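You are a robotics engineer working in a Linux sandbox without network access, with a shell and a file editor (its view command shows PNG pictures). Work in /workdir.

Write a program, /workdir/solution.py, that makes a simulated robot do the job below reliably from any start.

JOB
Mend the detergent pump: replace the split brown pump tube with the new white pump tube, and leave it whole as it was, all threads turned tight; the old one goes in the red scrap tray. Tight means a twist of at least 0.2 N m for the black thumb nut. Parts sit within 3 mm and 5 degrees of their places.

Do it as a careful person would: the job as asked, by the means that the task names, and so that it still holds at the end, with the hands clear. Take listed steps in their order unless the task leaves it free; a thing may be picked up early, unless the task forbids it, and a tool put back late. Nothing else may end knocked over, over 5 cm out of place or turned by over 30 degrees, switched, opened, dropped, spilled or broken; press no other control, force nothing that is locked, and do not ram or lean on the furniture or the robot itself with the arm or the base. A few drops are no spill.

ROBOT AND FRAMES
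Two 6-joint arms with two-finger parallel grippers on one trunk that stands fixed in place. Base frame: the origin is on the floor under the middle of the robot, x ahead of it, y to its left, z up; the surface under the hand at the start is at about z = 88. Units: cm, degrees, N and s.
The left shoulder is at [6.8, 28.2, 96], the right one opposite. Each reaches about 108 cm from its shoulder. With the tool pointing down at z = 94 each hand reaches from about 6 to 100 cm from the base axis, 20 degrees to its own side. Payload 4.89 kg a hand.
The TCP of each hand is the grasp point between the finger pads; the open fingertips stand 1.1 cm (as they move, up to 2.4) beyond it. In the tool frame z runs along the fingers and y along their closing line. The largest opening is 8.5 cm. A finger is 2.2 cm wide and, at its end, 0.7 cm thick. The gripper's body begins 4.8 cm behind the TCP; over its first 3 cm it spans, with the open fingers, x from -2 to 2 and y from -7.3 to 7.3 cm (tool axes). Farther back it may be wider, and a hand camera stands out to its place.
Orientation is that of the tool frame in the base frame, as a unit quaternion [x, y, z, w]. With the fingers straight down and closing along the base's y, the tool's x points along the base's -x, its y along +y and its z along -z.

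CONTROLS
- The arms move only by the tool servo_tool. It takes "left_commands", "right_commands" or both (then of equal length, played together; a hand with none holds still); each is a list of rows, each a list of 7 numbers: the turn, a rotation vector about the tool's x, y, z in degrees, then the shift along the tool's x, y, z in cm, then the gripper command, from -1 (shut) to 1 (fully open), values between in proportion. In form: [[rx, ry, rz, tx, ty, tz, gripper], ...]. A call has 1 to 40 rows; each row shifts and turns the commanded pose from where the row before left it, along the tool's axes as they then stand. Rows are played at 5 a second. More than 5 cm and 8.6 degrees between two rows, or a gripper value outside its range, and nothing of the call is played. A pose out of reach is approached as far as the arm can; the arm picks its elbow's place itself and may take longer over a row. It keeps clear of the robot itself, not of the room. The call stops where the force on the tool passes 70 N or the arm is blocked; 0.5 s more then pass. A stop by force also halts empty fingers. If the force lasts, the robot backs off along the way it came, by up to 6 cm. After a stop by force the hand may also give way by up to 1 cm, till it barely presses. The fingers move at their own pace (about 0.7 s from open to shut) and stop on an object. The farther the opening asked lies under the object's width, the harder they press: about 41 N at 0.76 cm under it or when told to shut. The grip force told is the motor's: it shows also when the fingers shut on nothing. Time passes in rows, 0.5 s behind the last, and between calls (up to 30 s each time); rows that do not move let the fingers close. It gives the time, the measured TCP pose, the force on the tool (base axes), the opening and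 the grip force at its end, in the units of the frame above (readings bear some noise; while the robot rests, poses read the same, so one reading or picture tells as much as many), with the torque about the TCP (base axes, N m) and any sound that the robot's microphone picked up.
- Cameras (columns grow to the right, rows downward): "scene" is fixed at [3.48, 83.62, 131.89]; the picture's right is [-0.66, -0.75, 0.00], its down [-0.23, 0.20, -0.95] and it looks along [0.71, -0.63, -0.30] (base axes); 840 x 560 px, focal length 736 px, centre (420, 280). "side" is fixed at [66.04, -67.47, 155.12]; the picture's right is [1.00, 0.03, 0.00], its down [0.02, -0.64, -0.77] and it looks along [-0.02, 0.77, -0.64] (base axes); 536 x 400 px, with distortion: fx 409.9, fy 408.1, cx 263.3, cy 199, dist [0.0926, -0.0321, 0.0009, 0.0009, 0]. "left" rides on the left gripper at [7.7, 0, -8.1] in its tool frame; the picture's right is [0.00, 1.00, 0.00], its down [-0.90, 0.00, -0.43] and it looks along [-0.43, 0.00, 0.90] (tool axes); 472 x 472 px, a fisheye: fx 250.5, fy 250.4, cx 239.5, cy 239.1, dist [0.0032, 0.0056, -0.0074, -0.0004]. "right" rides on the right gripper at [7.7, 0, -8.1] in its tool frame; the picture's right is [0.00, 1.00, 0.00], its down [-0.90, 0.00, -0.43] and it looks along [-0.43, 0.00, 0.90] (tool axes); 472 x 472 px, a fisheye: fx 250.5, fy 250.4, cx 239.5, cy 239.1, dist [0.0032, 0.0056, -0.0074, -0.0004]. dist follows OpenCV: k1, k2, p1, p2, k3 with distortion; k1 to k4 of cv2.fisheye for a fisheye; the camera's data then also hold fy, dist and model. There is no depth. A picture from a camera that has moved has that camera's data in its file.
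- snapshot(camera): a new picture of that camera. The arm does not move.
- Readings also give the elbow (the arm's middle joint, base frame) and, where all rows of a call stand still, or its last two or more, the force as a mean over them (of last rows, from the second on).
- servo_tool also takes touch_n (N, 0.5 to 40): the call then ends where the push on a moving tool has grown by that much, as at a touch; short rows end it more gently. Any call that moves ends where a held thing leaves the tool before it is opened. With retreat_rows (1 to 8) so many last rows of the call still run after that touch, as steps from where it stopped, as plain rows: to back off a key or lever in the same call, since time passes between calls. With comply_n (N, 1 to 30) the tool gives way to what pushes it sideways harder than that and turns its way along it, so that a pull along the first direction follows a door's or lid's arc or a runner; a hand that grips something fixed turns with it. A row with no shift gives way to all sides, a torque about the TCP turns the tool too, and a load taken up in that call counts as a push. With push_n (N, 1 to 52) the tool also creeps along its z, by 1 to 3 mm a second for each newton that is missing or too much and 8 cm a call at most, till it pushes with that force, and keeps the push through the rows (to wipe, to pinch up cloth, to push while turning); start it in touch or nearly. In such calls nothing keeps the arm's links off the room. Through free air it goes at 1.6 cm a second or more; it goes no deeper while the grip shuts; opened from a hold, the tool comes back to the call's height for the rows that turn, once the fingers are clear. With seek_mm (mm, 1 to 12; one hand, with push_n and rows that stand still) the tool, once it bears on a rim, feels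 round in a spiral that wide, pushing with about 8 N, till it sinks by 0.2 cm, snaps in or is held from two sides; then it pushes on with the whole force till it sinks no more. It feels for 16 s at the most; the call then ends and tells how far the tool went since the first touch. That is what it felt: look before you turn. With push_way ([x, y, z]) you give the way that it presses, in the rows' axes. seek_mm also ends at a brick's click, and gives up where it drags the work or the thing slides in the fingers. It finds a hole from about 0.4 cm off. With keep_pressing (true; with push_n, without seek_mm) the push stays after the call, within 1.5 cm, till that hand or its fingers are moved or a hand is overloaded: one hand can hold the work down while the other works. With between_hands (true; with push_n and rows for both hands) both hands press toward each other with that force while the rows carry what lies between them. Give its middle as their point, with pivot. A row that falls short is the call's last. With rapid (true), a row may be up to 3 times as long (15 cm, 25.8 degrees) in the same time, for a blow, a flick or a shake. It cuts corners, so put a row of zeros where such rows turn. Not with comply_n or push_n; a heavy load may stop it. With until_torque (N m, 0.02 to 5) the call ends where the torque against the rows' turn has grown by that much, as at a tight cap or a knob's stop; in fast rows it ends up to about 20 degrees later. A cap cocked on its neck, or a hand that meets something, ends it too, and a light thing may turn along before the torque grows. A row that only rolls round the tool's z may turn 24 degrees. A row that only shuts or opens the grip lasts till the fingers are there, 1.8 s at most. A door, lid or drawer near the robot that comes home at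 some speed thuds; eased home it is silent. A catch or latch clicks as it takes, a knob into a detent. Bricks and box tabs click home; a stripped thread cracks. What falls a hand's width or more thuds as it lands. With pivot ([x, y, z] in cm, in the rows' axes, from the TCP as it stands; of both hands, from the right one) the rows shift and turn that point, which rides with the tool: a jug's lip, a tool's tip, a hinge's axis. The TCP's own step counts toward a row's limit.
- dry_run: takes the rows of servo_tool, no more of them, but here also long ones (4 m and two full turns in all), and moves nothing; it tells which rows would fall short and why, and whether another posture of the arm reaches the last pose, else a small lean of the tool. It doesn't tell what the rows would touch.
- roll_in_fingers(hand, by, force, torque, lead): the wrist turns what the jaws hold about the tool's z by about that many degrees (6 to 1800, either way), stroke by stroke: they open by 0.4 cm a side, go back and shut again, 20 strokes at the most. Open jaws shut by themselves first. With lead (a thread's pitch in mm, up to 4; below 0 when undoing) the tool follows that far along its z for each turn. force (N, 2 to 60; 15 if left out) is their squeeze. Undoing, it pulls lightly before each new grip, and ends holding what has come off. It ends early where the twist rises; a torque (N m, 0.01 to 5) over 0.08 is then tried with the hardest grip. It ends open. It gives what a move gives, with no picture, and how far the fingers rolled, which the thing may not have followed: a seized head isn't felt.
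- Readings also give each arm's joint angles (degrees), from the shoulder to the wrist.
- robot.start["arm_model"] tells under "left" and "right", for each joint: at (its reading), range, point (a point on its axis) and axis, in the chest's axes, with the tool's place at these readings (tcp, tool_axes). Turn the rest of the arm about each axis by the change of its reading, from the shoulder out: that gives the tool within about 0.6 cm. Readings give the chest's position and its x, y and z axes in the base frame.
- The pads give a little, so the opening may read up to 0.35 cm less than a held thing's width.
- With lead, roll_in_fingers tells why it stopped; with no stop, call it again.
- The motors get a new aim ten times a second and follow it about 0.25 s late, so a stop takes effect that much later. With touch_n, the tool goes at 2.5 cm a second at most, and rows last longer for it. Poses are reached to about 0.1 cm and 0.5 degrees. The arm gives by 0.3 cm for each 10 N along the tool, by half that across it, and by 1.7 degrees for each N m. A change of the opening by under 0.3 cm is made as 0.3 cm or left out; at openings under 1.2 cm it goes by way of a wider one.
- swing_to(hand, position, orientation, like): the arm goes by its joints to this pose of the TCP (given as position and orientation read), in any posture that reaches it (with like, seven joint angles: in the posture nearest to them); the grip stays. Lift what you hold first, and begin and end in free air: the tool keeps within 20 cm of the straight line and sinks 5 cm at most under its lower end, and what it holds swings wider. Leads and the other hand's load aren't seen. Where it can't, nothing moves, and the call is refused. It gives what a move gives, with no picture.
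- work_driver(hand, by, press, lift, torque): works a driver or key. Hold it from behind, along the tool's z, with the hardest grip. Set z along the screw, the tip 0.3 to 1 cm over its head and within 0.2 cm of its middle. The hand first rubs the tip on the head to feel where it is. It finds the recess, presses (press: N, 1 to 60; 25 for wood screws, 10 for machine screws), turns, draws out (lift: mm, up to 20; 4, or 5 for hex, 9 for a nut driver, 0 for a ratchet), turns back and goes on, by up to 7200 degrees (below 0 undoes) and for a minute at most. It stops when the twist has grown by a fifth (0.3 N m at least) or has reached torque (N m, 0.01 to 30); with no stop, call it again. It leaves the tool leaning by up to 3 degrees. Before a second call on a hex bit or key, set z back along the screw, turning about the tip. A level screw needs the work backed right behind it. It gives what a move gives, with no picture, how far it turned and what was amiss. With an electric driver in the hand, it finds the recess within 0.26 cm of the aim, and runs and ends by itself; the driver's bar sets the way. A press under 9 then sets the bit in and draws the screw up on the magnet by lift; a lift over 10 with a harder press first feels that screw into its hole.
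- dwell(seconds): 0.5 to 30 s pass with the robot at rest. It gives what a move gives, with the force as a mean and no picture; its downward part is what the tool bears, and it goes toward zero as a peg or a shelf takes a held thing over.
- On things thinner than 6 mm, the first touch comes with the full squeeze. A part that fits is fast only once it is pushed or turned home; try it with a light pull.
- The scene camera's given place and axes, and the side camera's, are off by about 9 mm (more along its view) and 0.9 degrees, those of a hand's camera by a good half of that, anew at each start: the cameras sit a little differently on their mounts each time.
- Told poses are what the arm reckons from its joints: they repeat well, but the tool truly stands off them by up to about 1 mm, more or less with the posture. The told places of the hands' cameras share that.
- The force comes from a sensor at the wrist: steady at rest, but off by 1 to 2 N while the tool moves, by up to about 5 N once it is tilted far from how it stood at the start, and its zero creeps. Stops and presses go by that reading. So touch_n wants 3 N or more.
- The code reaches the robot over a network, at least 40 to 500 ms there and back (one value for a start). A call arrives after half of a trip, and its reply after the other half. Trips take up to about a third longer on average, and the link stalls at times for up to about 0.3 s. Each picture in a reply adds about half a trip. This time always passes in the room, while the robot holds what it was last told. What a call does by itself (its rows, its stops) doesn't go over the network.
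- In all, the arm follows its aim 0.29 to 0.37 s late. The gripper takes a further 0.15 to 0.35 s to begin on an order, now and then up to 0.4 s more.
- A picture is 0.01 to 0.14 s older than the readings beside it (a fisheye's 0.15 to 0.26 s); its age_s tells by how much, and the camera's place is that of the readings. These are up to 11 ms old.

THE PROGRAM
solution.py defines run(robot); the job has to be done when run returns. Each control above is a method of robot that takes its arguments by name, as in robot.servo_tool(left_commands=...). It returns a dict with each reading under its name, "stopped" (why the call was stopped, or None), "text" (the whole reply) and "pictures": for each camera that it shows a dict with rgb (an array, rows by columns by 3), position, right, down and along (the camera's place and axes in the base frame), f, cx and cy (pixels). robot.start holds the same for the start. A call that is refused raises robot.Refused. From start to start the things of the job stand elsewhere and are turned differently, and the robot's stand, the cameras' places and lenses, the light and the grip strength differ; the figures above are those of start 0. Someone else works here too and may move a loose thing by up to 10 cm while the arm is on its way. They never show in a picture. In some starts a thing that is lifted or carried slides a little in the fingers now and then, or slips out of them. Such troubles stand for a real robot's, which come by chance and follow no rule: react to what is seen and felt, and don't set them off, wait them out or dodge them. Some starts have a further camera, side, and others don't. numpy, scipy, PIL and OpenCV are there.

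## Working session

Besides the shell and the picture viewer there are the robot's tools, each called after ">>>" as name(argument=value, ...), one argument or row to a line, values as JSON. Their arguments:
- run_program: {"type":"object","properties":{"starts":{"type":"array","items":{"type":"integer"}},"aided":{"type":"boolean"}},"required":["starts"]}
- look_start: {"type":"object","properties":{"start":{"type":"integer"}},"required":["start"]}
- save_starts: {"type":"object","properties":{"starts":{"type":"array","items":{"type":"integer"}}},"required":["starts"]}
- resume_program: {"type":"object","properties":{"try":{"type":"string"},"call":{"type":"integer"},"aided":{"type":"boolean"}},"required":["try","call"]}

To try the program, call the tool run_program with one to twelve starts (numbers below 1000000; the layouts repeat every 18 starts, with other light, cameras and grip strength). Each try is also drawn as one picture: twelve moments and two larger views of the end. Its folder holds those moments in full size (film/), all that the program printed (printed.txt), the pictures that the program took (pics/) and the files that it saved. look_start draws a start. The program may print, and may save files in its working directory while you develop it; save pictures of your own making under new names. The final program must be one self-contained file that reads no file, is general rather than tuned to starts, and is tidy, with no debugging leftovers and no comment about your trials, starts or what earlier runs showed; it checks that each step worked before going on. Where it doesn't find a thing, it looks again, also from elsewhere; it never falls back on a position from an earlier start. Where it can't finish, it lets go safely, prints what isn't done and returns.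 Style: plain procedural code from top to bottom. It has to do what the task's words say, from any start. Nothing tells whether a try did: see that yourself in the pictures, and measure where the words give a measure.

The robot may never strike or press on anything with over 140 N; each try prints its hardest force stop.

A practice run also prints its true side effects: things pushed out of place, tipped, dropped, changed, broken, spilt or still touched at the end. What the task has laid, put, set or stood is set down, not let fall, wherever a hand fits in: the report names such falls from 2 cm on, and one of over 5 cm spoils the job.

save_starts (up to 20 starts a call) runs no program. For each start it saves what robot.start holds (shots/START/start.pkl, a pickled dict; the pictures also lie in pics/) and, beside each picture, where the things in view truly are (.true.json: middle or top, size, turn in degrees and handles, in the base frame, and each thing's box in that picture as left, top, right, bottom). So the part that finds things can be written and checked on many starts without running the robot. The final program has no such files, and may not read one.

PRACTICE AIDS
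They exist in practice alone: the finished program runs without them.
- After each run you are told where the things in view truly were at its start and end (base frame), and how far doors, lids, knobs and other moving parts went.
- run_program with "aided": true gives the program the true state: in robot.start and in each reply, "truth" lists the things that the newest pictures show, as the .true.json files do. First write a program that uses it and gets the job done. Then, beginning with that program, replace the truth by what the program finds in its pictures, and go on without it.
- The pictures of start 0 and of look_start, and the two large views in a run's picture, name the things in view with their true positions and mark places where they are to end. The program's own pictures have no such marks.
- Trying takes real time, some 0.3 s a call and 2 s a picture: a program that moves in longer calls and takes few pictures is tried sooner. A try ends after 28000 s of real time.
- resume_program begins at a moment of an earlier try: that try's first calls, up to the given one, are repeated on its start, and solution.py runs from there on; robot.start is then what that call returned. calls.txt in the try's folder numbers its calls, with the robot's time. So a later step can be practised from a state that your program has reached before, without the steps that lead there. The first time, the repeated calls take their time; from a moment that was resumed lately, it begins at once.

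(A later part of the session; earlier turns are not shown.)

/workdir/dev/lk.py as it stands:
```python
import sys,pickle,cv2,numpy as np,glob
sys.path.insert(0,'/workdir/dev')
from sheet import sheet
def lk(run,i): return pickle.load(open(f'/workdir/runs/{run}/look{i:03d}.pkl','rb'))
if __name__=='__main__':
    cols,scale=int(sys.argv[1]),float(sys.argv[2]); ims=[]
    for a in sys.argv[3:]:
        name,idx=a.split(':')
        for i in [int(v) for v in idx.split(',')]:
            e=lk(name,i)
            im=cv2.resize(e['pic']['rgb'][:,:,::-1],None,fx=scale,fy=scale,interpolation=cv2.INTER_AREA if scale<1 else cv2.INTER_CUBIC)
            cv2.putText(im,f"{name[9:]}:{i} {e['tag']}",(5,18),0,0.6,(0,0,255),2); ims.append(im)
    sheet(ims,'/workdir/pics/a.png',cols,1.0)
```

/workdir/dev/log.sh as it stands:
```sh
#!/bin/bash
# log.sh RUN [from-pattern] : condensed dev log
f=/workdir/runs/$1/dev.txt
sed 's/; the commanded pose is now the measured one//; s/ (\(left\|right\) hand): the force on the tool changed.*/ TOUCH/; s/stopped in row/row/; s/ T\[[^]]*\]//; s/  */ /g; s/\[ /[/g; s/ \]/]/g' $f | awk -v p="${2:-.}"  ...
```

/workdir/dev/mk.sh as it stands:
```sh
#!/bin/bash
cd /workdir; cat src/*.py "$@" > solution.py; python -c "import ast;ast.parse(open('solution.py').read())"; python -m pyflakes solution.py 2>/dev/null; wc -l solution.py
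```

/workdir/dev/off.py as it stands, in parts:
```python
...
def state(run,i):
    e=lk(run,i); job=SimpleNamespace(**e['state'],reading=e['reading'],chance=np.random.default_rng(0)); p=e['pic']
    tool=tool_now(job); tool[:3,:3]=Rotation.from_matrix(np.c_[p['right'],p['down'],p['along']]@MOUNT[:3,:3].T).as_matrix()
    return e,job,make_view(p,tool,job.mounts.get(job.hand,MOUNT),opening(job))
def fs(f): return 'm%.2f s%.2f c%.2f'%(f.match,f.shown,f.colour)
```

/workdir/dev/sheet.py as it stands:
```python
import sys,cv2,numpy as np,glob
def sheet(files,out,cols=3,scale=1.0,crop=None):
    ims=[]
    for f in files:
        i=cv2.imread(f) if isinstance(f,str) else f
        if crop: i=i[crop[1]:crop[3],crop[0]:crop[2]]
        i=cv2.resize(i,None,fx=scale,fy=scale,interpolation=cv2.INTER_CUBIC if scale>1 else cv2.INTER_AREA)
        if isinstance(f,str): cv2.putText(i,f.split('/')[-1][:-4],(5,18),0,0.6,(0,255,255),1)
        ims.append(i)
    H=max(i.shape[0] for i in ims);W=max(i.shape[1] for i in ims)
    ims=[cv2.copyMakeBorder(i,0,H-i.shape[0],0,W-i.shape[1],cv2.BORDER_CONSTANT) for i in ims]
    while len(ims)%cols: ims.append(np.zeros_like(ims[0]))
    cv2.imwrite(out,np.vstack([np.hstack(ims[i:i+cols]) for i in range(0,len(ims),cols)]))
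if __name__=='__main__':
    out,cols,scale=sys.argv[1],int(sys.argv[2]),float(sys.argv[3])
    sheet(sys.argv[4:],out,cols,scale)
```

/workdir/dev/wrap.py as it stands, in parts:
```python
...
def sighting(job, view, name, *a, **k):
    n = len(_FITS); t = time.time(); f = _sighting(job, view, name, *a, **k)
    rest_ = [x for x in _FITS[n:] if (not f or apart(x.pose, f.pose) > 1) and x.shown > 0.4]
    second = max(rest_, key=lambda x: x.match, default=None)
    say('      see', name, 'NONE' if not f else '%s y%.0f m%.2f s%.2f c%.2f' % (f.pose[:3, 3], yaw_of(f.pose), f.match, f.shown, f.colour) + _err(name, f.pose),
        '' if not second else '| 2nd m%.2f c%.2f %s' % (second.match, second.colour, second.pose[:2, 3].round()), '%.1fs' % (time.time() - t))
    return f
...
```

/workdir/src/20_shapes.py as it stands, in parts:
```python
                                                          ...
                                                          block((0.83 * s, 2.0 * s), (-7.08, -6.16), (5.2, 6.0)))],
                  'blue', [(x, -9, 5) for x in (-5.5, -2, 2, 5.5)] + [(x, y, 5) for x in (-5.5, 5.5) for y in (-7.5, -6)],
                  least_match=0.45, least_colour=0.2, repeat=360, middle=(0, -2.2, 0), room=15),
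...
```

>>> run_program(
  starts=[1,4],
  aided=true,
)

```text
start 1: the program ran to its end; ended at 961 s after 432 calls; force stops 0; side effects: none; picture: runs/022_start1/film.png
truly, at the start (base frame, cm): detergent pump middle [80.9, 8.7, 92.5], turned -69.0 degrees; new white pump tube middle [85.7, 32.2, 90.5], turned 101.0 degrees; pump rotor middle [83.0, 9.5, 94.8], turned -69.0 degrees; clear pump cover middle [83.0, 9.5, 96.3], turned -69.0 degrees; black thumb nut middle [81.1, 14.3, 96.3], turned -69.0 degrees; black thumb nut middle [84.8, 4.6, 96.3], turned -69.0 degrees; split brown pump tube middle [81.7, 9.0, 94.9], turned -69.0 degrees; red scrap tray top [75.7, -26.8, 88.4], turned -116.0 degrees; red scrap tray middle [75.7, -26.8, 89.4], turned -116.0 degrees; spoon drawer middle [59.6, -10.0, 73.7], slid to 0.0 (shut 0.0, open 36.8)
truly, at the end (base frame, cm): detergent pump middle [80.8, 8.7, 92.5], turned -69.0 degrees; new white pump tube middle [81.6, 9.1, 94.9], turned -69.0 degrees; pump rotor middle [82.8, 9.6, 94.8], turned -69.0 degrees; clear pump cover middle [82.9, 9.6, 96.3], turned -69.0 degrees; black thumb nut middle [81.0, 14.4, 96.3], turned 162.0 degrees; black thumb nut middle [84.7, 4.7, 96.3], turned 155.0 degrees; split brown pump tube middle [75.7, -26.2, 90.1], turned 2.0 degrees; red scrap tray top [75.7, -26.8, 88.4], turned -116.0 degrees; fork drawer middle [59.6, 39.3, 73.7], slid to 0.0 (shut 0.0, open 36.8)
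truly, parts that move: spoon drawer slides from 0 (shut) to 368 (open) mm: 0 at the start, 0 to 0 on the way, 0 at the end; fork drawer slides from 0 (shut) to 368 (open) mm: 0 at the start, 0 to 0 on the way, 0 at the end; hardness meter power button slides from 0 (shut) to 4 (open) mm: -0 at the start, -0 to -0 on the way, -0 at the end; probe thermometer power button slides from 0 (shut) to 4 (open) mm: -0 at the start, -0 to -0 on the way, -0 at the end; test kit drawer slides from 0 (shut) to 368 (open) mm: 0 at the start, 0 to 0 on the way, 0 at the end
The pump is mended.

start 4: the program ran to its end; ended at 1043 s after 458 calls; force stops 0; side effects: none; picture: runs/022_start4/film.png
truly, at the start (base frame, cm): detergent pump middle [74.3, 26.4, 92.5], turned -102.0 degrees; new white pump tube middle [81.7, 50.0, 90.4], turned 171.0 degrees; pump rotor middle [76.4, 26.0, 94.8], turned -102.0 degrees; clear pump cover middle [76.4, 26.0, 96.3], turned -102.0 degrees; black thumb nut middle [77.5, 31.0, 96.3], turned -102.0 degrees; black thumb nut middle [75.4, 20.9, 96.3], turned -102.0 degrees; split brown pump tube middle [75.1, 26.2, 94.9], turned -102.0 degrees; red scrap tray top [74.4, -7.4, 88.4], turned -66.0 degrees; spares board middle [73.7, 47.9, 88.4], turned -79.0 degrees; red scrap tray middle [74.4, -7.4, 89.4], turned -66.0 degrees
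truly, at the end (base frame, cm): detergent pump middle [74.3, 26.4, 92.5], turned -102.0 degrees; new white pump tube middle [75.1, 26.2, 94.9], turned -102.0 degrees; pump rotor middle [76.4, 25.9, 94.8], turned -102.0 degrees; clear pump cover middle [76.4, 25.9, 96.3], turned -102.0 degrees; black thumb nut middle [77.5, 31.0, 96.3], turned 133.0 degrees; black thumb nut middle [75.3, 20.9, 96.3], turned 119.0 degrees; split brown pump tube middle [74.9, -8.0, 90.1], turned -163.0 degrees; red scrap tray top [74.4, -7.4, 88.4], turned -66.0 degrees; hardness meter middle [69.7, -42.3, 88.9], turned -93.0 degrees; hardness meter power button middle [69.3, -50.4, 90.2], slid to -0.0 (shut 0.0, open 0.4); test kit drawer middle [54.5, -49.2, 73.8], slid to 0.0 (shut 0.0, open 36.8); fork drawer middle [54.6, 49.3, 73.7], slid to 0.0 (shut 0.0, open 36.8); spares board middle [73.7, 47.9, 88.4], turned -79.0 degrees
truly, parts that move: fork drawer slides from 0 (shut) to 368 (open) mm: 0 at the start, 0 to 0 on the way, 0 at the end; hardness meter power button slides from 0 (shut) to 4 (open) mm: -0 at the start, -0 to -0 on the way, -0 at the end; probe thermometer power button slides from 0 (shut) to 4 (open) mm: -0 at the start, -0 to -0 on the way, -0 at the end; test kit drawer slides from 0 (shut) to 368 (open) mm: 0 at the start, 0 to 0 on the way, 0 at the end; spoon drawer slides from 0 (shut) to 368 (open) mm: 0 at the start, 0 to 0 on the way, 0 at the end
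The pump is mended.
```

```bash
cd /workdir; for r in 022_start1 022_start4; do echo == $r; dev/log.sh $r | grep -i "!!\|retrieve\|TRACE\|pinch\|seat\|real\|False\|left the\|NONE\|lower gap\|roll_" | cut -c1-210; done
```

```text
== 022_start1
 see pump NONE | 2nd m0.11 c0.74 [65. -15.] 2.2s
 see new tube NONE | 2nd m0.34 c1.00 [78. -47.] 1.2s
 see pump NONE | 2nd m0.18 c1.00 [51. -0.] 1.9s
 see new tube NONE | 2nd m0.24 c1.00 [67. -38.] 1.1s
 see pump NONE | 2nd m0.25 c1.00 [75. 17.] 1.9s
 see tray NONE | 2nd m0.42 c0.00 [82. 32.] 0.6s
 see new tube NONE | 2nd m0.13 c1.00 [49. 1.] 1.2s
 see tray NONE | 2nd m0.66 c0.00 [83. 8.] 0.6s
 see pump NONE | 2nd m0.41 c0.52 [83. 9.] 2.0s
 lower gap 0.01
 lower gap -0.06
 lower gap -0.08
 lower gap -0.09
 lower gap -0.04
 lower gap 0.09
#235 t469 retrieve new tube
 see pump NONE | 2nd m0.92 c0.00 [83. 9.] 0.6s
 TRACE new tube [84.41 31.99 88.81] y100 m0.79 s1.00 c1.00 ERR [-0.01 0.02 0.02] yaw -0.5 tilt 0.2/0 | 2nd m0.35 c0.90 [87.2 32.5 89.] t8 26.8s
 -> retrieve True
 lower gap 0.03
 seat m0.86 s0.77 off [-0.02 -0. -0.02] [0.64 -0.01 0.28] ERR [0.08 -0.01 0.02] yaw -0.2 tilt 0.1/0
 lower gap 1.79
 seat m0.84 s0.97 off [0.02 -0.02 -0.06] [-0.12 -1.13 -0.57] ERR [0.06 -0.01 -0.02] yaw -0.1 tilt 0.1/0
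 lower gap -0.08
 seat m0.88 s0.95 off [-0.05 0. -0.04] [0.16 -0.74 0.1] ERR [-0. 0.1 -0.03] yaw 0.2 tilt 0.5/0
 lower gap 0.02
 #366 t797 roll_ {'by': 900, 'force': 40, 'torque': 0.35, 'lead': 1.0} p[84.72, 4.62, 98.23] F[0.6, -0.7, 0.3] op3.80 fingers rolled: 278.0; strokes: 4; stopped: the twist at the wrist rose to the tor
 seat m0.88 s1.00 off [0.02 -0.03 -0.05] [0.29 0.06 0.] ERR [0.06 0.06 0.05] yaw 0.0 tilt 0.0/0
 lower gap -0.04
 #423 t946 roll_ {'by': 900, 'force': 40, 'torque': 0.35, 'lead': 1.0} p[80.96, 14.38, 98.3] F[0.6, -0.7, 0.0] op3.80 fingers rolled: 279.0; strokes: 4; stopped: the twist at the wrist rose to the tor
 seat m0.84 s1.00 off [0.02 -0.02 -0.05] [0.08 0.7 -0.] ERR [-0.05 -0. 0.02] yaw 0.0 tilt 0.0/0
real 1366 s, 432 calls
== 022_start4
 see new tube NONE | 2nd m0.38 c0.93 [76. -38.] 1.1s
 see tray NONE | 2nd m0.45 c1.00 [72. -10.] 0.5s
 see pump NONE | 2nd m0.33 c1.00 [70. 14.] 1.8s
 see new tube NONE | 2nd m0.35 c1.00 [72. -37.] 1.2s
 see tray NONE | 2nd m0.79 c0.00 [77. 25.] 0.6s
 see new tube NONE | 2nd m0.04 c1.00 [59. 28.] 1.3s
 lower gap -0.01
 lower gap -0.02
 lower gap 0.01
 lower gap -0.09
 lower gap 0.04
 !! pick Lost() tool [46.19 30. 91.89] op 2.79
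#218 t437 retrieve old tube
 see pump NONE | 2nd m0.13 c0.75 [56. 26.] 0.6s
 TRACE old tube [42.44 19.77 88.02] y179 m0.88 s1.00 c0.94 ERR [-0.03 -0.04 0.04] yaw -0.1 tilt 0.3/0 | 2nd m0.52 c0.85 [42.5 19.8 88.5] t15 26.8s
 see pump NONE | 2nd m0.08 c0.38 [54. 19.] 0.6s
 TRACE old tube [42.44 19.74 88.01] y179 m0.87 s1.00 c0.94 ERR [-0.03 -0.04 0.02] yaw 0.0 tilt 0.4/0 | 2nd m0.41 c0.86 [42.4 19.7 88.6] t23 23.6s
 -> retrieve True
 lower gap 0.09
#263 t573 retrieve new tube
 TRACE new tube [81.21 48.59 88.84] y171 m0.83 s1.00 c1.00 ERR [-0.06 -0.09 0.08] yaw 0.1 tilt 7.8/8 | 2nd m0.40 c0.96 [81.4 48.7 90.6] t23 23.8s
 -> retrieve True
 lower gap 0.15
 seat m0.88 s0.89 off [-0.01 -0.02 0.04] [-0.27 -0.42 0.4] ERR [-0.01 -0.01 0.05] yaw -0.0 tilt 0.1/0
 lower gap -0.07
 seat m0.74 s0.96 off [-0.04 0.01 -0.05] [0.42 0.52 -0.18] ERR [-0.04 0.03 0.06] yaw -0.1 tilt 0.2/0
 lower gap -0.09
 seat m0.75 s0.96 off [0.09 -0. 0.01] [0.62 0.33 0.07] ERR [-0.01 -0.11 0.05] yaw 0.0 tilt 0.3/0
 lower gap -0.04
 #392 t880 roll_ {'by': 900, 'force': 40, 'torque': 0.35, 'lead': 1.0} p[75.27, 20.84, 98.36] F[0.1, 0.7, 0.4] op3.81 fingers rolled: 278.0; strokes: 4; stopped: the twist at the wrist rose to the tor
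 seat m0.82 s1.00 off [0.03 -0.01 -0.09] [-0.52 0.93 0.] ERR [-0.02 -0.06 0.07] yaw 0.0 tilt 0.0/0
 lower gap -0.03
 #449 t1030 roll_ {'by': 900, 'force': 40, 'torque': 0.35, 'lead': 1.0} p[77.46, 31.05, 98.22] F[0.2, 0.3, 0.3] op3.81 fingers rolled: 271.0; strokes: 4; stopped: the twist at the wrist rose to the to
 seat m0.78 s1.00 off [0.05 -0. -0.09] [0.43 0.62 0.] ERR [-0.05 0.01 0.05] yaw 0.0 tilt 0.0/0
real 1471 s, 458 calls
```

View /workdir/runs/022_start1/film.png

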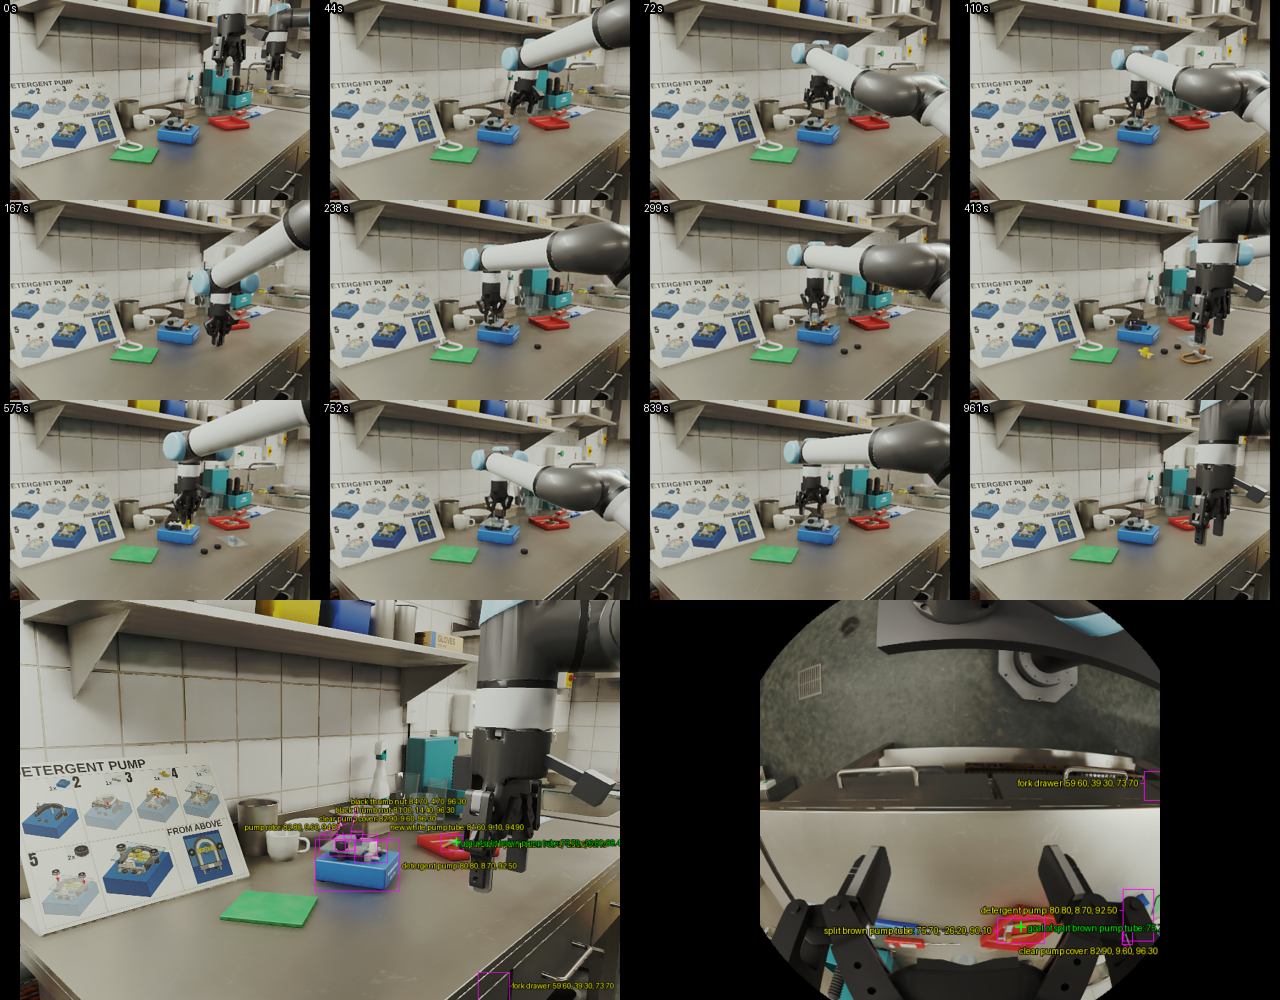

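```bash
cd /workdir; dev/log.sh 022_start1 "retrieve new tube" | head -8; dev/log.sh 022_start4 "pick old tube" | grep -A14 "t4[0-9][0-9] pick" | head -30; dev/log.sh 022_start1 | grep -B1 "see pump" | grep -o "see pump.*" | grep -o "m0.[0-9]* s[0-9.]* c[0-9.]*" | tr '\n' ';'; echo;  dev/log.sh 022_start4 | grep -B1 "see pump" | grep -o "see pump.*" | grep -o "m0.[0-9]* s[0-9.]* c[0-9.]*" | tr '\n' ';'
```

```text
#235 t469 retrieve new tube
 look 35 at [86.72 31.68 104.6] w-120
 look 36 at [86.82 31.57 104.59] w-0
 look 37 at [86.8 31.6 104.54] w120
 see pump NONE | 2nd m0.92 c0.00 [83. 9.] 0.6s
 TR 35 new_tube 86.76 31.53
 TRACE new tube [84.41 31.99 88.81] y100 m0.79 s1.00 c1.00 ERR [-0.01 0.02 0.02] yaw -0.5 tilt 0.2/0 | 2nd m0.35 c0.90 [87.2 32.5 89.] t8 26.8s
 -> retrieve True
#210 t419 pick old tube
 look 31 at [46.22 30.03 101.14] w-54
 see old tube [45.93 24.49 88.05] y177 m0.96 s1.00 c1.00 ERR [-0.01 -0.01 0.07] yaw 0.2 tilt 0.1/0 | 2nd m0.61 c0.53 [46. 23.] 0.3s
 !! pick Lost() tool [46.19 30. 91.89] op 2.79
#218 t437 retrieve old tube
 look 32 at [46.03 14.49 104.44] w-120
 look 33 at [46.04 14.46 104.45] w-0
 look 34 at [46.03 14.47 104.44] w120
 see pump NONE | 2nd m0.13 c0.75 [56. 26.] 0.6s
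 TR 32 old_tube 46.03 14.49
 TRACE old tube [42.44 19.77 88.02] y179 m0.88 s1.00 c0.94 ERR [-0.03 -0.04 0.04] yaw -0.1 tilt 0.3/0 | 2nd m0.52 c0.85 [42.5 19.8 88.5] t15 26.8s
 look 35 at [42.5 21.74 104.5] w-120
 look 36 at [42.49 21.76 104.53] w0
 look 37 at [42.5 21.76 104.49] w120
 see pump NONE | 2nd m0.08 c0.38 [54. 19.] 0.6s
m0.75 s0.96 c1.00;m0.76 s0.79 c1.00;m0.75 s0.84 c1.00;m0.78 s0.98 c1.00;m0.87 s0.96 c0.88;m0.89 s1.00 c1.00;m0.87 s0.91 c1.00;m0.76 s0.97 c0.86;m0.85 s0.98 c0.83;m0.93 s0.91 c1.00;m0.86 s0.79 c0.83;m0.87 s0.92 c1.00;m0.87 s0.76 c0.75;m0.86 s0.98 c0.83;m0.61 s0.88 c0.71;m0.77 s0.97 c0.82;m0.83 s0.95 c1.00;m0.85 s1.00 c1.00;m0.85 s1.00 c1.00;m0.85 s0.80 c1.00;m0.84 s0.88 c1.00;m0.82 s0.88 c1.00;
m0.46 s0.68 c0.86;m0.74 s0.76 c1.00;m0.78 s0.81 c1.00;m0.79 s0.78 c1.00;m0.79 s0.77 c1.00;m0.88 s0.97 c0.74;m0.79 s0.91 c0.75;m0.84 s0.93 c1.00;m0.82 s0.95 c0.50;m0.80 s0.98 c1.00;m0.77 s0.97 c0.83;m0.84 s0.98 c1.00;m0.86 s0.93 c0.62;m0.92 s0.42 c0.35;m0.82 s0.78 c0.83;m0.88 s0.93 c0.50;m0.83 s0.77 c0.96;m0.85 s0.98 c0.99;m0.70 s0.89 c1.00;m0.74 s0.97 c0.83;m0.78 s0.90 c0.50;m0.78 s0.95 c0.50;m0.80 s0.95 c0.50;m0.81 s0.95 c1.00;m0.82 s0.98 c1.00;m0.83 s0.98 c1.00;
```

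```bash
cd /workdir; python - <<'E'
def sub(f,a,b):
    s=open(f).read(); assert s.count(a)==1,(f,a,s.count(a)); open(f,'w').write(s.replace(a,b))
sub('src/20_shapes.py',"[(x, -9, 5) for x in (-5.5, -2, 2, 5.5)] + [(x, y, 5) for x in (-5.5, 5.5) for y in (-7.5, -6)],",
 "[(x, -9, 5) for x in (-5.5, -2, 2, 5.5)] + [(x, y, z) for x in (-6, 6) for y, z in ((-7, 5), (-9, 2), (-2, 2), (5, 2))],")
E
cat dev/r5.py; cat dev/r8.py
```

```text
import sys; sys.path.insert(0,'/workdir/dev')
from off import *
for run in ['017_start0','017_start5','018_start4','018_start23','019_start4']:
    seen={}
    for i in range(6):
        e,job,view=state(run,i)
        if i in (0,3): continue
        for n in ('pump','new tube','tray'):
            f=sighting(job,view,n,28)
            if f: seen.setdefault(n,[]).append((merit(f),i,fs(f)+err(e,n,f.pose)))
    for n,v in seen.items(): print(run,n,[round(x[0],2) for x in v],max(v)[1:])
import sys; sys.path.insert(0,'/workdir/dev')
from off import *
from off import _NAMES
import vt
def errv(e,name,pose):
    n, c = _NAMES[name]; c = carry(pose, np.array(c))
    ts = [t for t in (e['truth'] or []) if t['name'] == n and 'centre' in t]
    if not ts: return None
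    t = min(ts, key=lambda t: norm(c - t['centre'])); return c-t['centre']
R={}
for run in sys.argv[1:]:
    for f in sorted(glob.glob(f'/workdir/runs/{run}/look*.pkl'))[11:58]:
        e,job,view=state(run,int(f[-7:-4]))
        if job.hand not in job.mounts: continue
        rgb=view.rgb.copy()
        for g in (1,2,3):
            m=rgb.mean(2,keepdims=True); view.rgb=m+g*(rgb-m)
            if job.held:
                pads=view.tool@PADS; f=fit([view],[(THINGS[job.held],inv(PADS)@job.hold)],pads,(0.05,0.05,0.5,1.5,4,1))
                d=errv(e,job.held,f.pose@inv(PADS)@job.hold)
                if d is not None: R.setdefault(('held '+job.held.split()[-1],g),[]).append((f.match,*d))
            for n in job.poses:
                if norm(middle_of(job,n)[:2]-view.tool[:2,3])>8: continue
                oth=[(THINGS[job.held], view.tool @ job.hold)] if job.held not in (None,'cover') else []
                p=job.poses[n] if off_counter(n,job.poses[n])>.3 else on_counter(job.poses[n])
                d=errv(e,n,p)
                if d is None or norm(d)>.5: continue
                f=fit([view],scene_of(job,n),p,(0.5,0.5,0.03,0.1,0.1,3),0.5,oth)
                if f.shown>.6: R.setdefault((n.split()[-1] if 'nut' in n else n,g),[]).append((f.match,*errv(e,n,f.pose)))
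                bad=fit([view],scene_of(job,n),level((1.7,2.3,0),0)@p@level((0,0,0),35),(0.5,0.5,0.03,0.1,0.1,3),0.5,oth)
                if bad.shown>.6 and apart(bad.pose,p)>1: R.setdefault(('~false '+n.split()[-1],g),[]).append((bad.match,0,0,0))
for k in sorted(R):
    v=np.array(R[k]); print(k,len(v),'match',np.percentile(v[:,0],[0,10,50,100]),'' if k[0][0]=='~' else 'rms xy %.3f z %.3f'%(np.sqrt((v[:,1:3]**2).sum(1).mean()),np.sqrt((v[:,3]**2).mean())))
```

```bash
cd /workdir; sed -i "s/\['017_start0','017_start5','018_start4','018_start23','019_start4'\]/['017_start0','017_start5','018_start23','022_start1','022_start4']/" dev/r5.py; python dev/r5.py; python - <<'E'
import sys; sys.path.insert(0,'/workdir/dev')
from off import *
e,job,v=state('022_start1',36); f=sighting(job,v,'pump'); print(f and fs(f))
E
dev/mk.sh dev/wrap.py
```

```text
017_start0 tray [np.float64(0.73), np.float64(0.87), np.float64(0.62)] (2, 'm0.91 s0.88 c1.00 ERR [ 1.58 -0.61 -2.57] yaw -179.5 tilt 1.4/0')
017_start0 pump [np.float64(0.77), np.float64(0.76)] (4, 'm0.77 s1.00 c0.83 ERR [ 0.48  0.53 -0.64] yaw -0.3 tilt 0.7/0')
017_start0 new tube [np.float64(0.86), np.float64(0.76)] (4, 'm0.86 s1.00 c1.00 ERR [ 0.43  0.61 -0.17] yaw -1.4 tilt 1.0/0')
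017_start5 tray [np.float64(0.91), np.float64(0.94)] (2, 'm0.94 s1.00 c1.00 ERR [ 0.16 -0.97 -0.35] yaw 0.4 tilt 1.1/0')
017_start5 pump [np.float64(0.6), np.float64(0.69), np.float64(0.86)] (5, 'm0.86 s1.00 c0.92 ERR [-0.63 -0.39  0.23] yaw 0.2 tilt 0.8/0')
017_start5 new tube [np.float64(0.87), np.float64(0.8)] (4, 'm0.87 s1.00 c1.00 ERR [-0.36 -0.54  0.24] yaw -0.4 tilt 0.5/0')
018_start23 tray [np.float64(0.77), np.float64(0.94)] (2, 'm0.94 s1.00 c1.00 ERR [ 0.02 -0.72 -0.04] yaw 0.4 tilt 0.9/0')
018_start23 pump [np.float64(0.72), np.float64(0.87)] (5, 'm0.87 s1.00 c1.00 ERR [-0.2  -0.19 -0.16] yaw 0.5 tilt 1.2/0')
018_start23 new tube [np.float64(0.88), np.float64(0.87)] (4, 'm0.88 s1.00 c1.00 ERR [-0.14 -0.19 -0.17] yaw -0.1 tilt 0.9/0')
022_start1 tray [np.float64(0.77), np.float64(0.63)] (1, 'm0.81 s0.84 c1.00 ERR [ 1.53  1.74 -1.83] yaw 0.5 tilt 1.3/0')
022_start1 new tube [np.float64(0.75)] (4, 'm0.83 s0.71 c1.00 ERR [ 0.37 -0.79 -0.43] yaw -0.9 tilt 0.1/0')
022_start1 pump [np.float64(0.74)] (5, 'm0.75 s0.96 c0.83 ERR [-0.05 -0.82 -0.33] yaw -0.6 tilt 0.1/0')
022_start4 pump [np.float64(0.5), np.float64(0.68), np.float64(0.73)] (5, 'm0.78 s0.81 c0.92 ERR [-0.5   0.04  0.02] yaw 0.1 tilt 0.6/0')
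022_start4 tray [np.float64(0.84), np.float64(0.81)] (2, 'm0.88 s0.86 c1.00 ERR [ 0.6   1.57 -2.27] yaw -0.0 tilt 3.8/0')
022_start4 new tube [np.float64(0.86)] (4, 'm0.92 s0.78 c1.00 ERR [ 0.34  0.13 -0.61] yaw 1.9 tilt 5.3/8')
m0.92 s0.65 c0.76
1325 solution.py
```

>>> run_program(
  starts=[5,3,8,9],
  aided=true,
)

```text
start 5: the program ran to its end; ended at 1100 s after 504 calls; force stops 0; side effects: none; picture: runs/023_start5/film.png
truly, at the start (base frame, cm): detergent pump middle [60.2, 10.5, 92.5], turned -70.0 degrees; new white pump tube middle [62.1, 35.6, 90.5], turned 138.0 degrees; pump rotor middle [62.2, 11.2, 94.8], turned -70.0 degrees; clear pump cover middle [62.2, 11.2, 96.3], turned -70.0 degrees; black thumb nut middle [60.4, 16.1, 96.3], turned -70.0 degrees; black thumb nut middle [64.0, 6.4, 96.3], turned -70.0 degrees; split brown pump tube middle [61.0, 10.8, 94.9], turned -70.0 degrees; red scrap tray top [60.0, -22.5, 88.4], turned -112.0 degrees; red scrap tray middle [60.0, -22.5, 89.4], turned -112.0 degrees; spares board middle [64.8, 41.1, 88.4], turned -88.0 degrees
truly, at the end (base frame, cm): detergent pump middle [60.2, 10.5, 92.5], turned -69.0 degrees; new white pump tube middle [61.0, 10.8, 94.9], turned -69.0 degrees; pump rotor middle [62.3, 11.3, 94.8], turned -69.0 degrees; clear pump cover middle [62.3, 11.2, 96.3], turned -69.0 degrees; black thumb nut middle [60.4, 16.1, 96.3], turned 160.0 degrees; black thumb nut middle [64.1, 6.4, 96.3], turned 148.0 degrees; split brown pump tube middle [59.9, -21.8, 90.1], turned 7.0 degrees; red scrap tray top [60.0, -22.5, 88.4], turned -112.0 degrees; hardness meter middle [59.7, -52.3, 88.9], turned -93.0 degrees; spares board middle [64.8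, 41.1, 88.4], turned -88.0 degrees; hardness meter power button middle [59.3, -60.4, 90.2], slid to -0.0 (shut 0.0, open 0.4); fork drawer middle [44.6, 39.3, 73.7], slid to 0.0 (shut 0.0, open 36.8); red scrap tray middle [60.0, -22.5, 89.4], turned -112.0 degrees; test kit drawer middle [44.5, -59.2, 73.8], slid to 0.0 (shut 0.0, open 36.8); probe thermometer middle [67.7, -52.3, 88.9], turned -86.0 degrees; probe thermometer power button middle [68.2, -60.4, 90.2], slid to -0.0 (shut 0.0, open 0.4)
truly, parts that move: fork drawer slides from 0 (shut) to 368 (open) mm: 0 at the start, 0 to 0 on the way, 0 at the end; hardness meter power button slides from 0 (shut) to 4 (open) mm: -0 at the start, -0 to -0 on the way, -0 at the end; probe thermometer power button slides from 0 (shut) to 4 (open) mm: -0 at the start, -0 to -0 on the way, -0 at the end; spoon drawer slides from 0 (shut) to 368 (open) mm: 0 at the start, 0 to 0 on the way, 0 at the end; test kit drawer slides from 0 (shut) to 368 (open) mm: 0 at the start, 0 to 0 on the way, 0 at the end
The pump is mended.

start 3: the program ran to its end; ended at 121 s after 57 calls; force stops 0; side effects: none; picture: runs/023_start3/film.png
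truly, at the start (base frame, cm): detergent pump middle [82.0, 6.6, 92.5], turned -126.0 degrees; new white pump tube middle [74.5, 54.6, 90.2], turned -33.0 degrees; pump rotor middle [83.8, 5.3, 94.8], turned -126.0 degrees; clear pump cover middle [83.8, 5.3, 96.3], turned -126.0 degrees; black thumb nut middle [86.8, 9.5, 96.3], turned -126.0 degrees; black thumb nut middle [80.7, 1.1, 96.3], turned -126.0 degrees; split brown pump tube middle [82.7, 6.1, 94.9], turned -126.0 degrees; red scrap tray top [73.9, -18.3, 88.4], turned -82.0 degrees; red scrap tray middle [73.9, -18.3, 89.4], turned -82.0 degrees; spoon drawer middle [59.6, -5.0, 73.7], slid to 0.0 (shut 0.0, open 36.8)
truly, at the end (base frame, cm): detergent pump middle [82.0, 6.6, 92.5], turned -126.0 degrees; new white pump tube middle [74.5, 54.6, 90.2], turned -33.0 degrees; pump rotor middle [83.8, 5.3, 94.8], turned -126.0 degrees; clear pump cover middle [83.8, 5.3, 96.3], turned -126.0 degrees; black thumb nut middle [86.8, 9.5, 96.3], turned -126.0 degrees; black thumb nut middle [80.7, 1.1, 96.3], turned -126.0 degrees; split brown pump tube middle [82.7, 6.1, 94.9], turned -126.0 degrees; red scrap tray top [73.9, -18.3, 88.4], turned -82.0 degrees; fork drawer middle [59.6, 44.3, 73.7], slid to 0.0 (shut 0.0, open 36.8); test kit drawer middle [59.5, -54.2, 73.8], slid to 0.0 (shut 0.0, open 36.8); hardness meter middle [74.7, -47.3, 88.9], turned -93.0 degrees; hardness meter power button middle [74.3, -55.4, 90.2], slid to -0.0 (shut 0.0, open 0.4)
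truly, parts that move: spoon drawer slides from 0 (shut) to 368 (open) mm: 0 at the start, 0 to 0 on the way, 0 at the end; fork drawer slides from 0 (shut) to 368 (open) mm: 0 at the start, 0 to 0 on the way, 0 at the end; hardness meter power button slides from 0 (shut) to 4 (open) mm: -0 at the start, -0 to -0 on the way, -0 at the end; probe thermometer power button slides from 0 (shut) to 4 (open) mm: -0 at the start, -0 to -0 on the way, -0 at the end; test kit drawer slides from 0 (shut) to 368 (open) mm: 0 at the start, 0 to 0 on the way, 0 at the end
Stopped because not found: new tube.
Not done: take off the first nut, take off the second nut, take off the cover, take off the rotor, take off the old tube, put the old tube in the tray, put on the new tube, put on the rotor, put on the cover, put on the first nut, put on the second nut.

start 8: the program ran to its end; ended at 172 s after 75 calls; force stops 0; side effects: none; picture: runs/023_start8/film.png
truly, at the start (base frame, cm): detergent pump middle [79.7, 26.8, 92.5], turned -67.0 degrees; new white pump tube middle [81.7, 47.5, 90.5], turned 173.0 degrees; pump rotor middle [81.7, 27.6, 94.8], turned -67.0 degrees; clear pump cover middle [81.7, 27.6, 96.3], turned -67.0 degrees; black thumb nut middle [79.7, 32.4, 96.3], turned -67.0 degrees; black thumb nut middle [83.7, 22.8, 96.3], turned -67.0 degrees; split brown pump tube middle [80.5, 27.1, 94.9], turned -67.0 degrees; red scrap tray top [76.6, -13.8, 88.4], turned -110.0 degrees
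truly, at the end (base frame, cm): detergent pump middle [79.7, 26.8, 92.5], turned -67.0 degrees; new white pump tube middle [81.7, 47.5, 90.5], turned 173.0 degrees; pump rotor middle [81.7, 27.6, 94.8], turned -67.0 degrees; clear pump cover middle [81.7, 27.6, 96.3], turned -67.0 degrees; black thumb nut middle [79.7, 32.4, 96.3], turned -67.0 degrees; black thumb nut middle [83.7, 22.8, 96.3], turned -67.0 degrees; split brown pump tube middle [80.5, 27.1, 94.9], turned -67.0 degrees; red scrap tray top [76.6, -13.8, 88.4], turned -110.0 degrees; test kit drawer middle [59.5, -49.2, 73.8], slid to 0.0 (shut 0.0, open 36.8); fork drawer middle [59.6, 49.3, 73.7], slid to 0.0 (shut 0.0, open 36.8); hardness meter power button middle [74.3, -50.4, 90.2], slid to -0.0 (shut 0.0, open 0.4); hardness meter middle [74.7, -42.3, 88.9], turned -93.0 degrees
truly, parts that move: fork drawer slides from 0 (shut) to 368 (open) mm: 0 at the start, 0 to 0 on the way, 0 at the end; hardness meter power button slides from 0 (shut) to 4 (open) mm: -0 at the start, -0 to -0 on the way, -0 at the end; probe thermometer power button slides from 0 (shut) to 4 (open) mm: -0 at the start, -0 to -0 on the way, -0 at the end; test kit drawer slides from 0 (shut) to 368 (open) mm: 0 at the start, 0 to 0 on the way, 0 at the end; spoon drawer slides from 0 (shut) to 368 (open) mm: 0 at the start, 0 to 0 on the way, 0 at the end
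Stopped because the left camera's views of the pump don't agree.
Not done: take off the first nut, take off the second nut, take off the cover, take off the rotor, take off the old tube, put the old tube in the tray, put on the new tube, put on the rotor, put on the cover, put on the first nut, put on the second nut.

start 9: the program ran to its end; ended at 959 s after 427 calls; force stops 0; side effects: none; picture: runs/023_start9/film.png
truly, at the start (base frame, cm): detergent pump middle [73.1, 4.6, 92.5], turned -31.0 degrees; new white pump tube middle [81.8, 34.9, 90.2], turned -64.0 degrees; pump rotor middle [74.2, 6.5, 94.8], turned -31.0 degrees; clear pump cover middle [74.2, 6.5, 96.3], turned -31.0 degrees; black thumb nut middle [69.8, 9.2, 96.3], turned -31.0 degrees; black thumb nut middle [78.7, 3.9, 96.3], turned -31.0 degrees; split brown pump tube middle [73.6, 5.4, 94.9], turned -31.0 degrees; red scrap tray top [77.0, -34.3, 88.4], turned -124.0 degrees; spares board middle [75.1, 26.1, 88.4], turned -91.0 degrees; red scrap tray middle [77.0, -34.3, 89.4], turned -124.0 degrees
truly, at the end (base frame, cm): detergent pump middle [73.1, 4.7, 92.5], turned -30.0 degrees; new white pump tube middle [73.6, 5.5, 94.9], turned -30.0 degrees; pump rotor middle [74.2, 6.6, 94.8], turned -30.0 degrees; clear pump cover middle [74.3, 6.7, 96.3], turned -30.0 degrees; black thumb nut middle [69.7, 9.2, 96.3], turned -148.0 degrees; black thumb nut middle [78.7, 4.0, 96.3], turned -159.0 degrees; split brown pump tube middle [77.2, -33.7, 90.1], turned -5.0 degrees; red scrap tray top [77.0, -34.3, 88.4], turned -124.0 degrees; fork drawer middle [59.6, 29.3, 73.7], slid to 0.0 (shut 0.0, open 36.8)
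truly, parts that move: fork drawer slides from 0 (shut) to 368 (open) mm: 0 at the start, 0 to 0 on the way, 0 at the end; spoon drawer slides from 0 (shut) to 368 (open) mm: 0 at the start, 0 to 0 on the way, 0 at the end; hardness meter power button slides from 0 (shut) to 4 (open) mm: -0 at the start, -0 to -0 on the way, -0 at the end; probe thermometer power button slides from 0 (shut) to 4 (open) mm: -0 at the start, -0 to -0 on the way, -0 at the end
The pump is mended.
```

```bash
cd /workdir; dev/log.sh 023_start3 | grep "look\|new tube" | cut -c1-150; dev/log.sh 023_start8 calibrate | cut -c1-170; python dev/lk.py 3 1.0 023_start3:4,10,16 023_start8:6,7,8
```

```text
 look 0 at [53.95 -15.13 114.59] w-15
 look 1 at [62.02 -37.98 108.01] w0
 see new tube NONE | 2nd m0.19 c0.99 [86. -41.] 2.5s
 look 2 at [61.95 -13.99 107.99] w0
 see new tube NONE | 2nd m0.13 c1.00 [48. -9.] 2.3s
 look 3 at [36. 40.97 107.95] w-24
 look 4 at [61.98 38.04 108.02] w-0
 see new tube NONE | 2nd m0.23 c0.99 [49. 24.] 1.9s
 look 5 at [62.04 14.02 108.04] w-0
 see new tube NONE | 2nd m0.21 c1.00 [49. 3.] 2.1s
 look 6 at [36.02 -40.95 107.93] w24
 look 7 at [48. -38.08 108.05] w0
 see new tube NONE | 2nd m0.29 c0.87 [64. -50.] 1.1s
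 look 8 at [48. -14.07 108.09] w-0
 see new tube NONE | 2nd m0.17 c0.88 [69. -43.] 1.2s
 look 9 at [35.94 40.95 107.9] w-24
 look 10 at [48.07 38.02 108.] w-0
 see new tube NONE | 2nd m0.33 c0.99 [36. 12.] 1.3s
 look 11 at [47.96 14.04 108.12] w-0
 see new tube NONE | 2nd m0.39 c0.68 [30. 12.] 1.3s
 look 12 at [35.95 -40.97 107.96] w24
 look 13 at [71.99 -38.2 108.01] w-0
 see new tube NONE | 2nd m0.40 c0.91 [101. -37.] 1.2s
 look 14 at [72.01 -14.11 108.05] w-0
 see new tube NONE | 2nd m0.30 c0.71 [61. -17.] 1.2s
 look 15 at [36.01 41.02 107.99] w-24
 look 16 at [71.98 37.91 107.87] w-0
 see new tube NONE | 2nd m0.58 c1.00 [75. 55.] 1.1s
 look 17 at [72.05 14.01 108.01] w0
 see new tube NONE | 2nd m0.39 c1.00 [94. 0.] 1.1s
 !! mend Trouble('not found: new tube') tool [72.05 14.01 108.01] op 8.53
#18 t36 calibrate pump
 look 6 at [71.39 32.2 101.24] w-4
 see pump NONE | 2nd m0.37 c0.85 [82. 28.] 2.2s
 look 7 at [71.1 22.2 101.24] w4
 see pump [81.1 28.03 88.81] y-66 m0.77 s0.75 c0.91 ERR [-0.61 0.36 0.81] yaw 0.6 tilt 0.2/0 | 2nd m0.29 c0.74 [79. 29.] 2.0s
 look 8 at [79.1 27.13 101.11] w-120
 see pump NONE | 2nd m0.26 c0.66 [82. 28.] 2.1s
 look 9 at [79.11 27.19 101.09] w0
 see pump [81.27 27.93 88.91] y-66 m0.78 s0.92 c0.75 ERR [-0.42 0.25 0.92] yaw 0.6 tilt 0.3/0 | 2nd m0.36 c0.70 [78. 28.] 2.2s
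 look 10 at [79.28 27.05 101.11] w120
 see pump NONE | 2nd m0.38 c0.83 [81. 28.] 2.2s
#33 t73 find pump
 look 11 at [79.21 27.07 108.02] w-0
 see pump [81.21 27.93 88.91] y-66 m0.82 s1.00 c0.83 ERR [-0.47 0.26 0.92] yaw 0.6 tilt 0.4/0 | 2nd m0.30 c0.59 [77. 29.] 2.3s
 look 12 at [71.28 32.23 101.25] w-4
 see pump [81.19 28.01 88.81] y-66 m0.79 s0.70 c0.91 ERR [-0.51 0.34 0.82] yaw 0.7 tilt 0.2/0 | 2nd m0.32 c0.83 [80. 24.] 2.3s
 look 13 at [71. 22.3 101.27] w5
 see pump [81.07 28. 88.8] y-67 m0.77 s0.75 c0.91 ERR [-0.64 0.34 0.81] yaw 0.5 tilt 0.3/0 | 2nd m0.38 c0.67 [79. 29.] 2.0s
 look 14 at [79.1 27.11 101.09] w-120
 see pump NONE | 2nd m0.26 c0.67 [82. 28.] 2.0s
 look 15 at [79.09 27.12 101.1] w0
 see pump [81.24 27.93 88.91] y-66 m0.77 s0.92 c0.81 ERR [-0.45 0.25 0.92] yaw 0.6 tilt 0.3/0 | 2nd m0.41 c0.65 [78. 28.] 1.8s
 look 16 at [79.19 27.07 101.09] w120
 see pump NONE | 2nd m0.34 c0.75 [82. 27.] 1.8s
#51 t115 find pump
 look 17 at [79.28 27.04 108.02] w0
 see pump [81.24 27.92 88.91] y-66 m0.82 s1.00 c0.83 ERR [-0.45 0.24 0.92] yaw 0.6 tilt 0.4/0 | 2nd m0.35 c0.75 [78. 28.] 2.1s
 look 18 at [71.36 32.23 101.22] w-4
 see pump [81.22 28.02 88.83] y-66 m0.80 s0.70 c0.91 ERR [-0.48 0.34 0.84] yaw 0.7 tilt 0.2/0 | 2nd m0.36 c1.00 [83. 28.] 2.1s
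 look 19 at [71.06 22.31 101.21] w4
 see pump [81.08 27.99 88.8] y-66 m0.77 s0.75 c0.91 ERR [-0.63 0.33 0.81] yaw 0.5 tilt 0.2/0 | 2nd m0.28 c0.75 [79. 29.] 2.1s
 look 20 at [79.07 27.12 101.1] w-120
 see pump NONE | 2nd m0.29 c0.58 [82. 27.] 2.0s
 look 21 at [79.06 27.13 101.07] w-0
 see pump [81.24 27.94 88.92] y-66 m0.76 s0.92 c0.75 ERR [-0.46 0.26 0.93] yaw 0.6 tilt 0.3/0 | 2nd m0.34 c0.64 [77. 29.] 2.0s
 look 22 at [79.19 27.05 101.11] w120
 see pump NONE | 2nd m0.35 c0.58 [76. 25.] 2.2s
#69 t156 find pump
 look 23 at [79.2 27.07 107.98] w-0
 see pump [81.22 27.96 88.92] y-66 m0.82 s1.00 c0.83 ERR [-0.47 0.28 0.93] yaw 0.6 tilt 0.4/0 | 2nd m0.24 c0.62 [78. 29.] 2.1s
 !! mend Trouble("the left camera's views of the pump don't agree") tool [79.2 27.07 107.98] op 8.53
#72 t164 let_go
real 223 s, 75 calls
```

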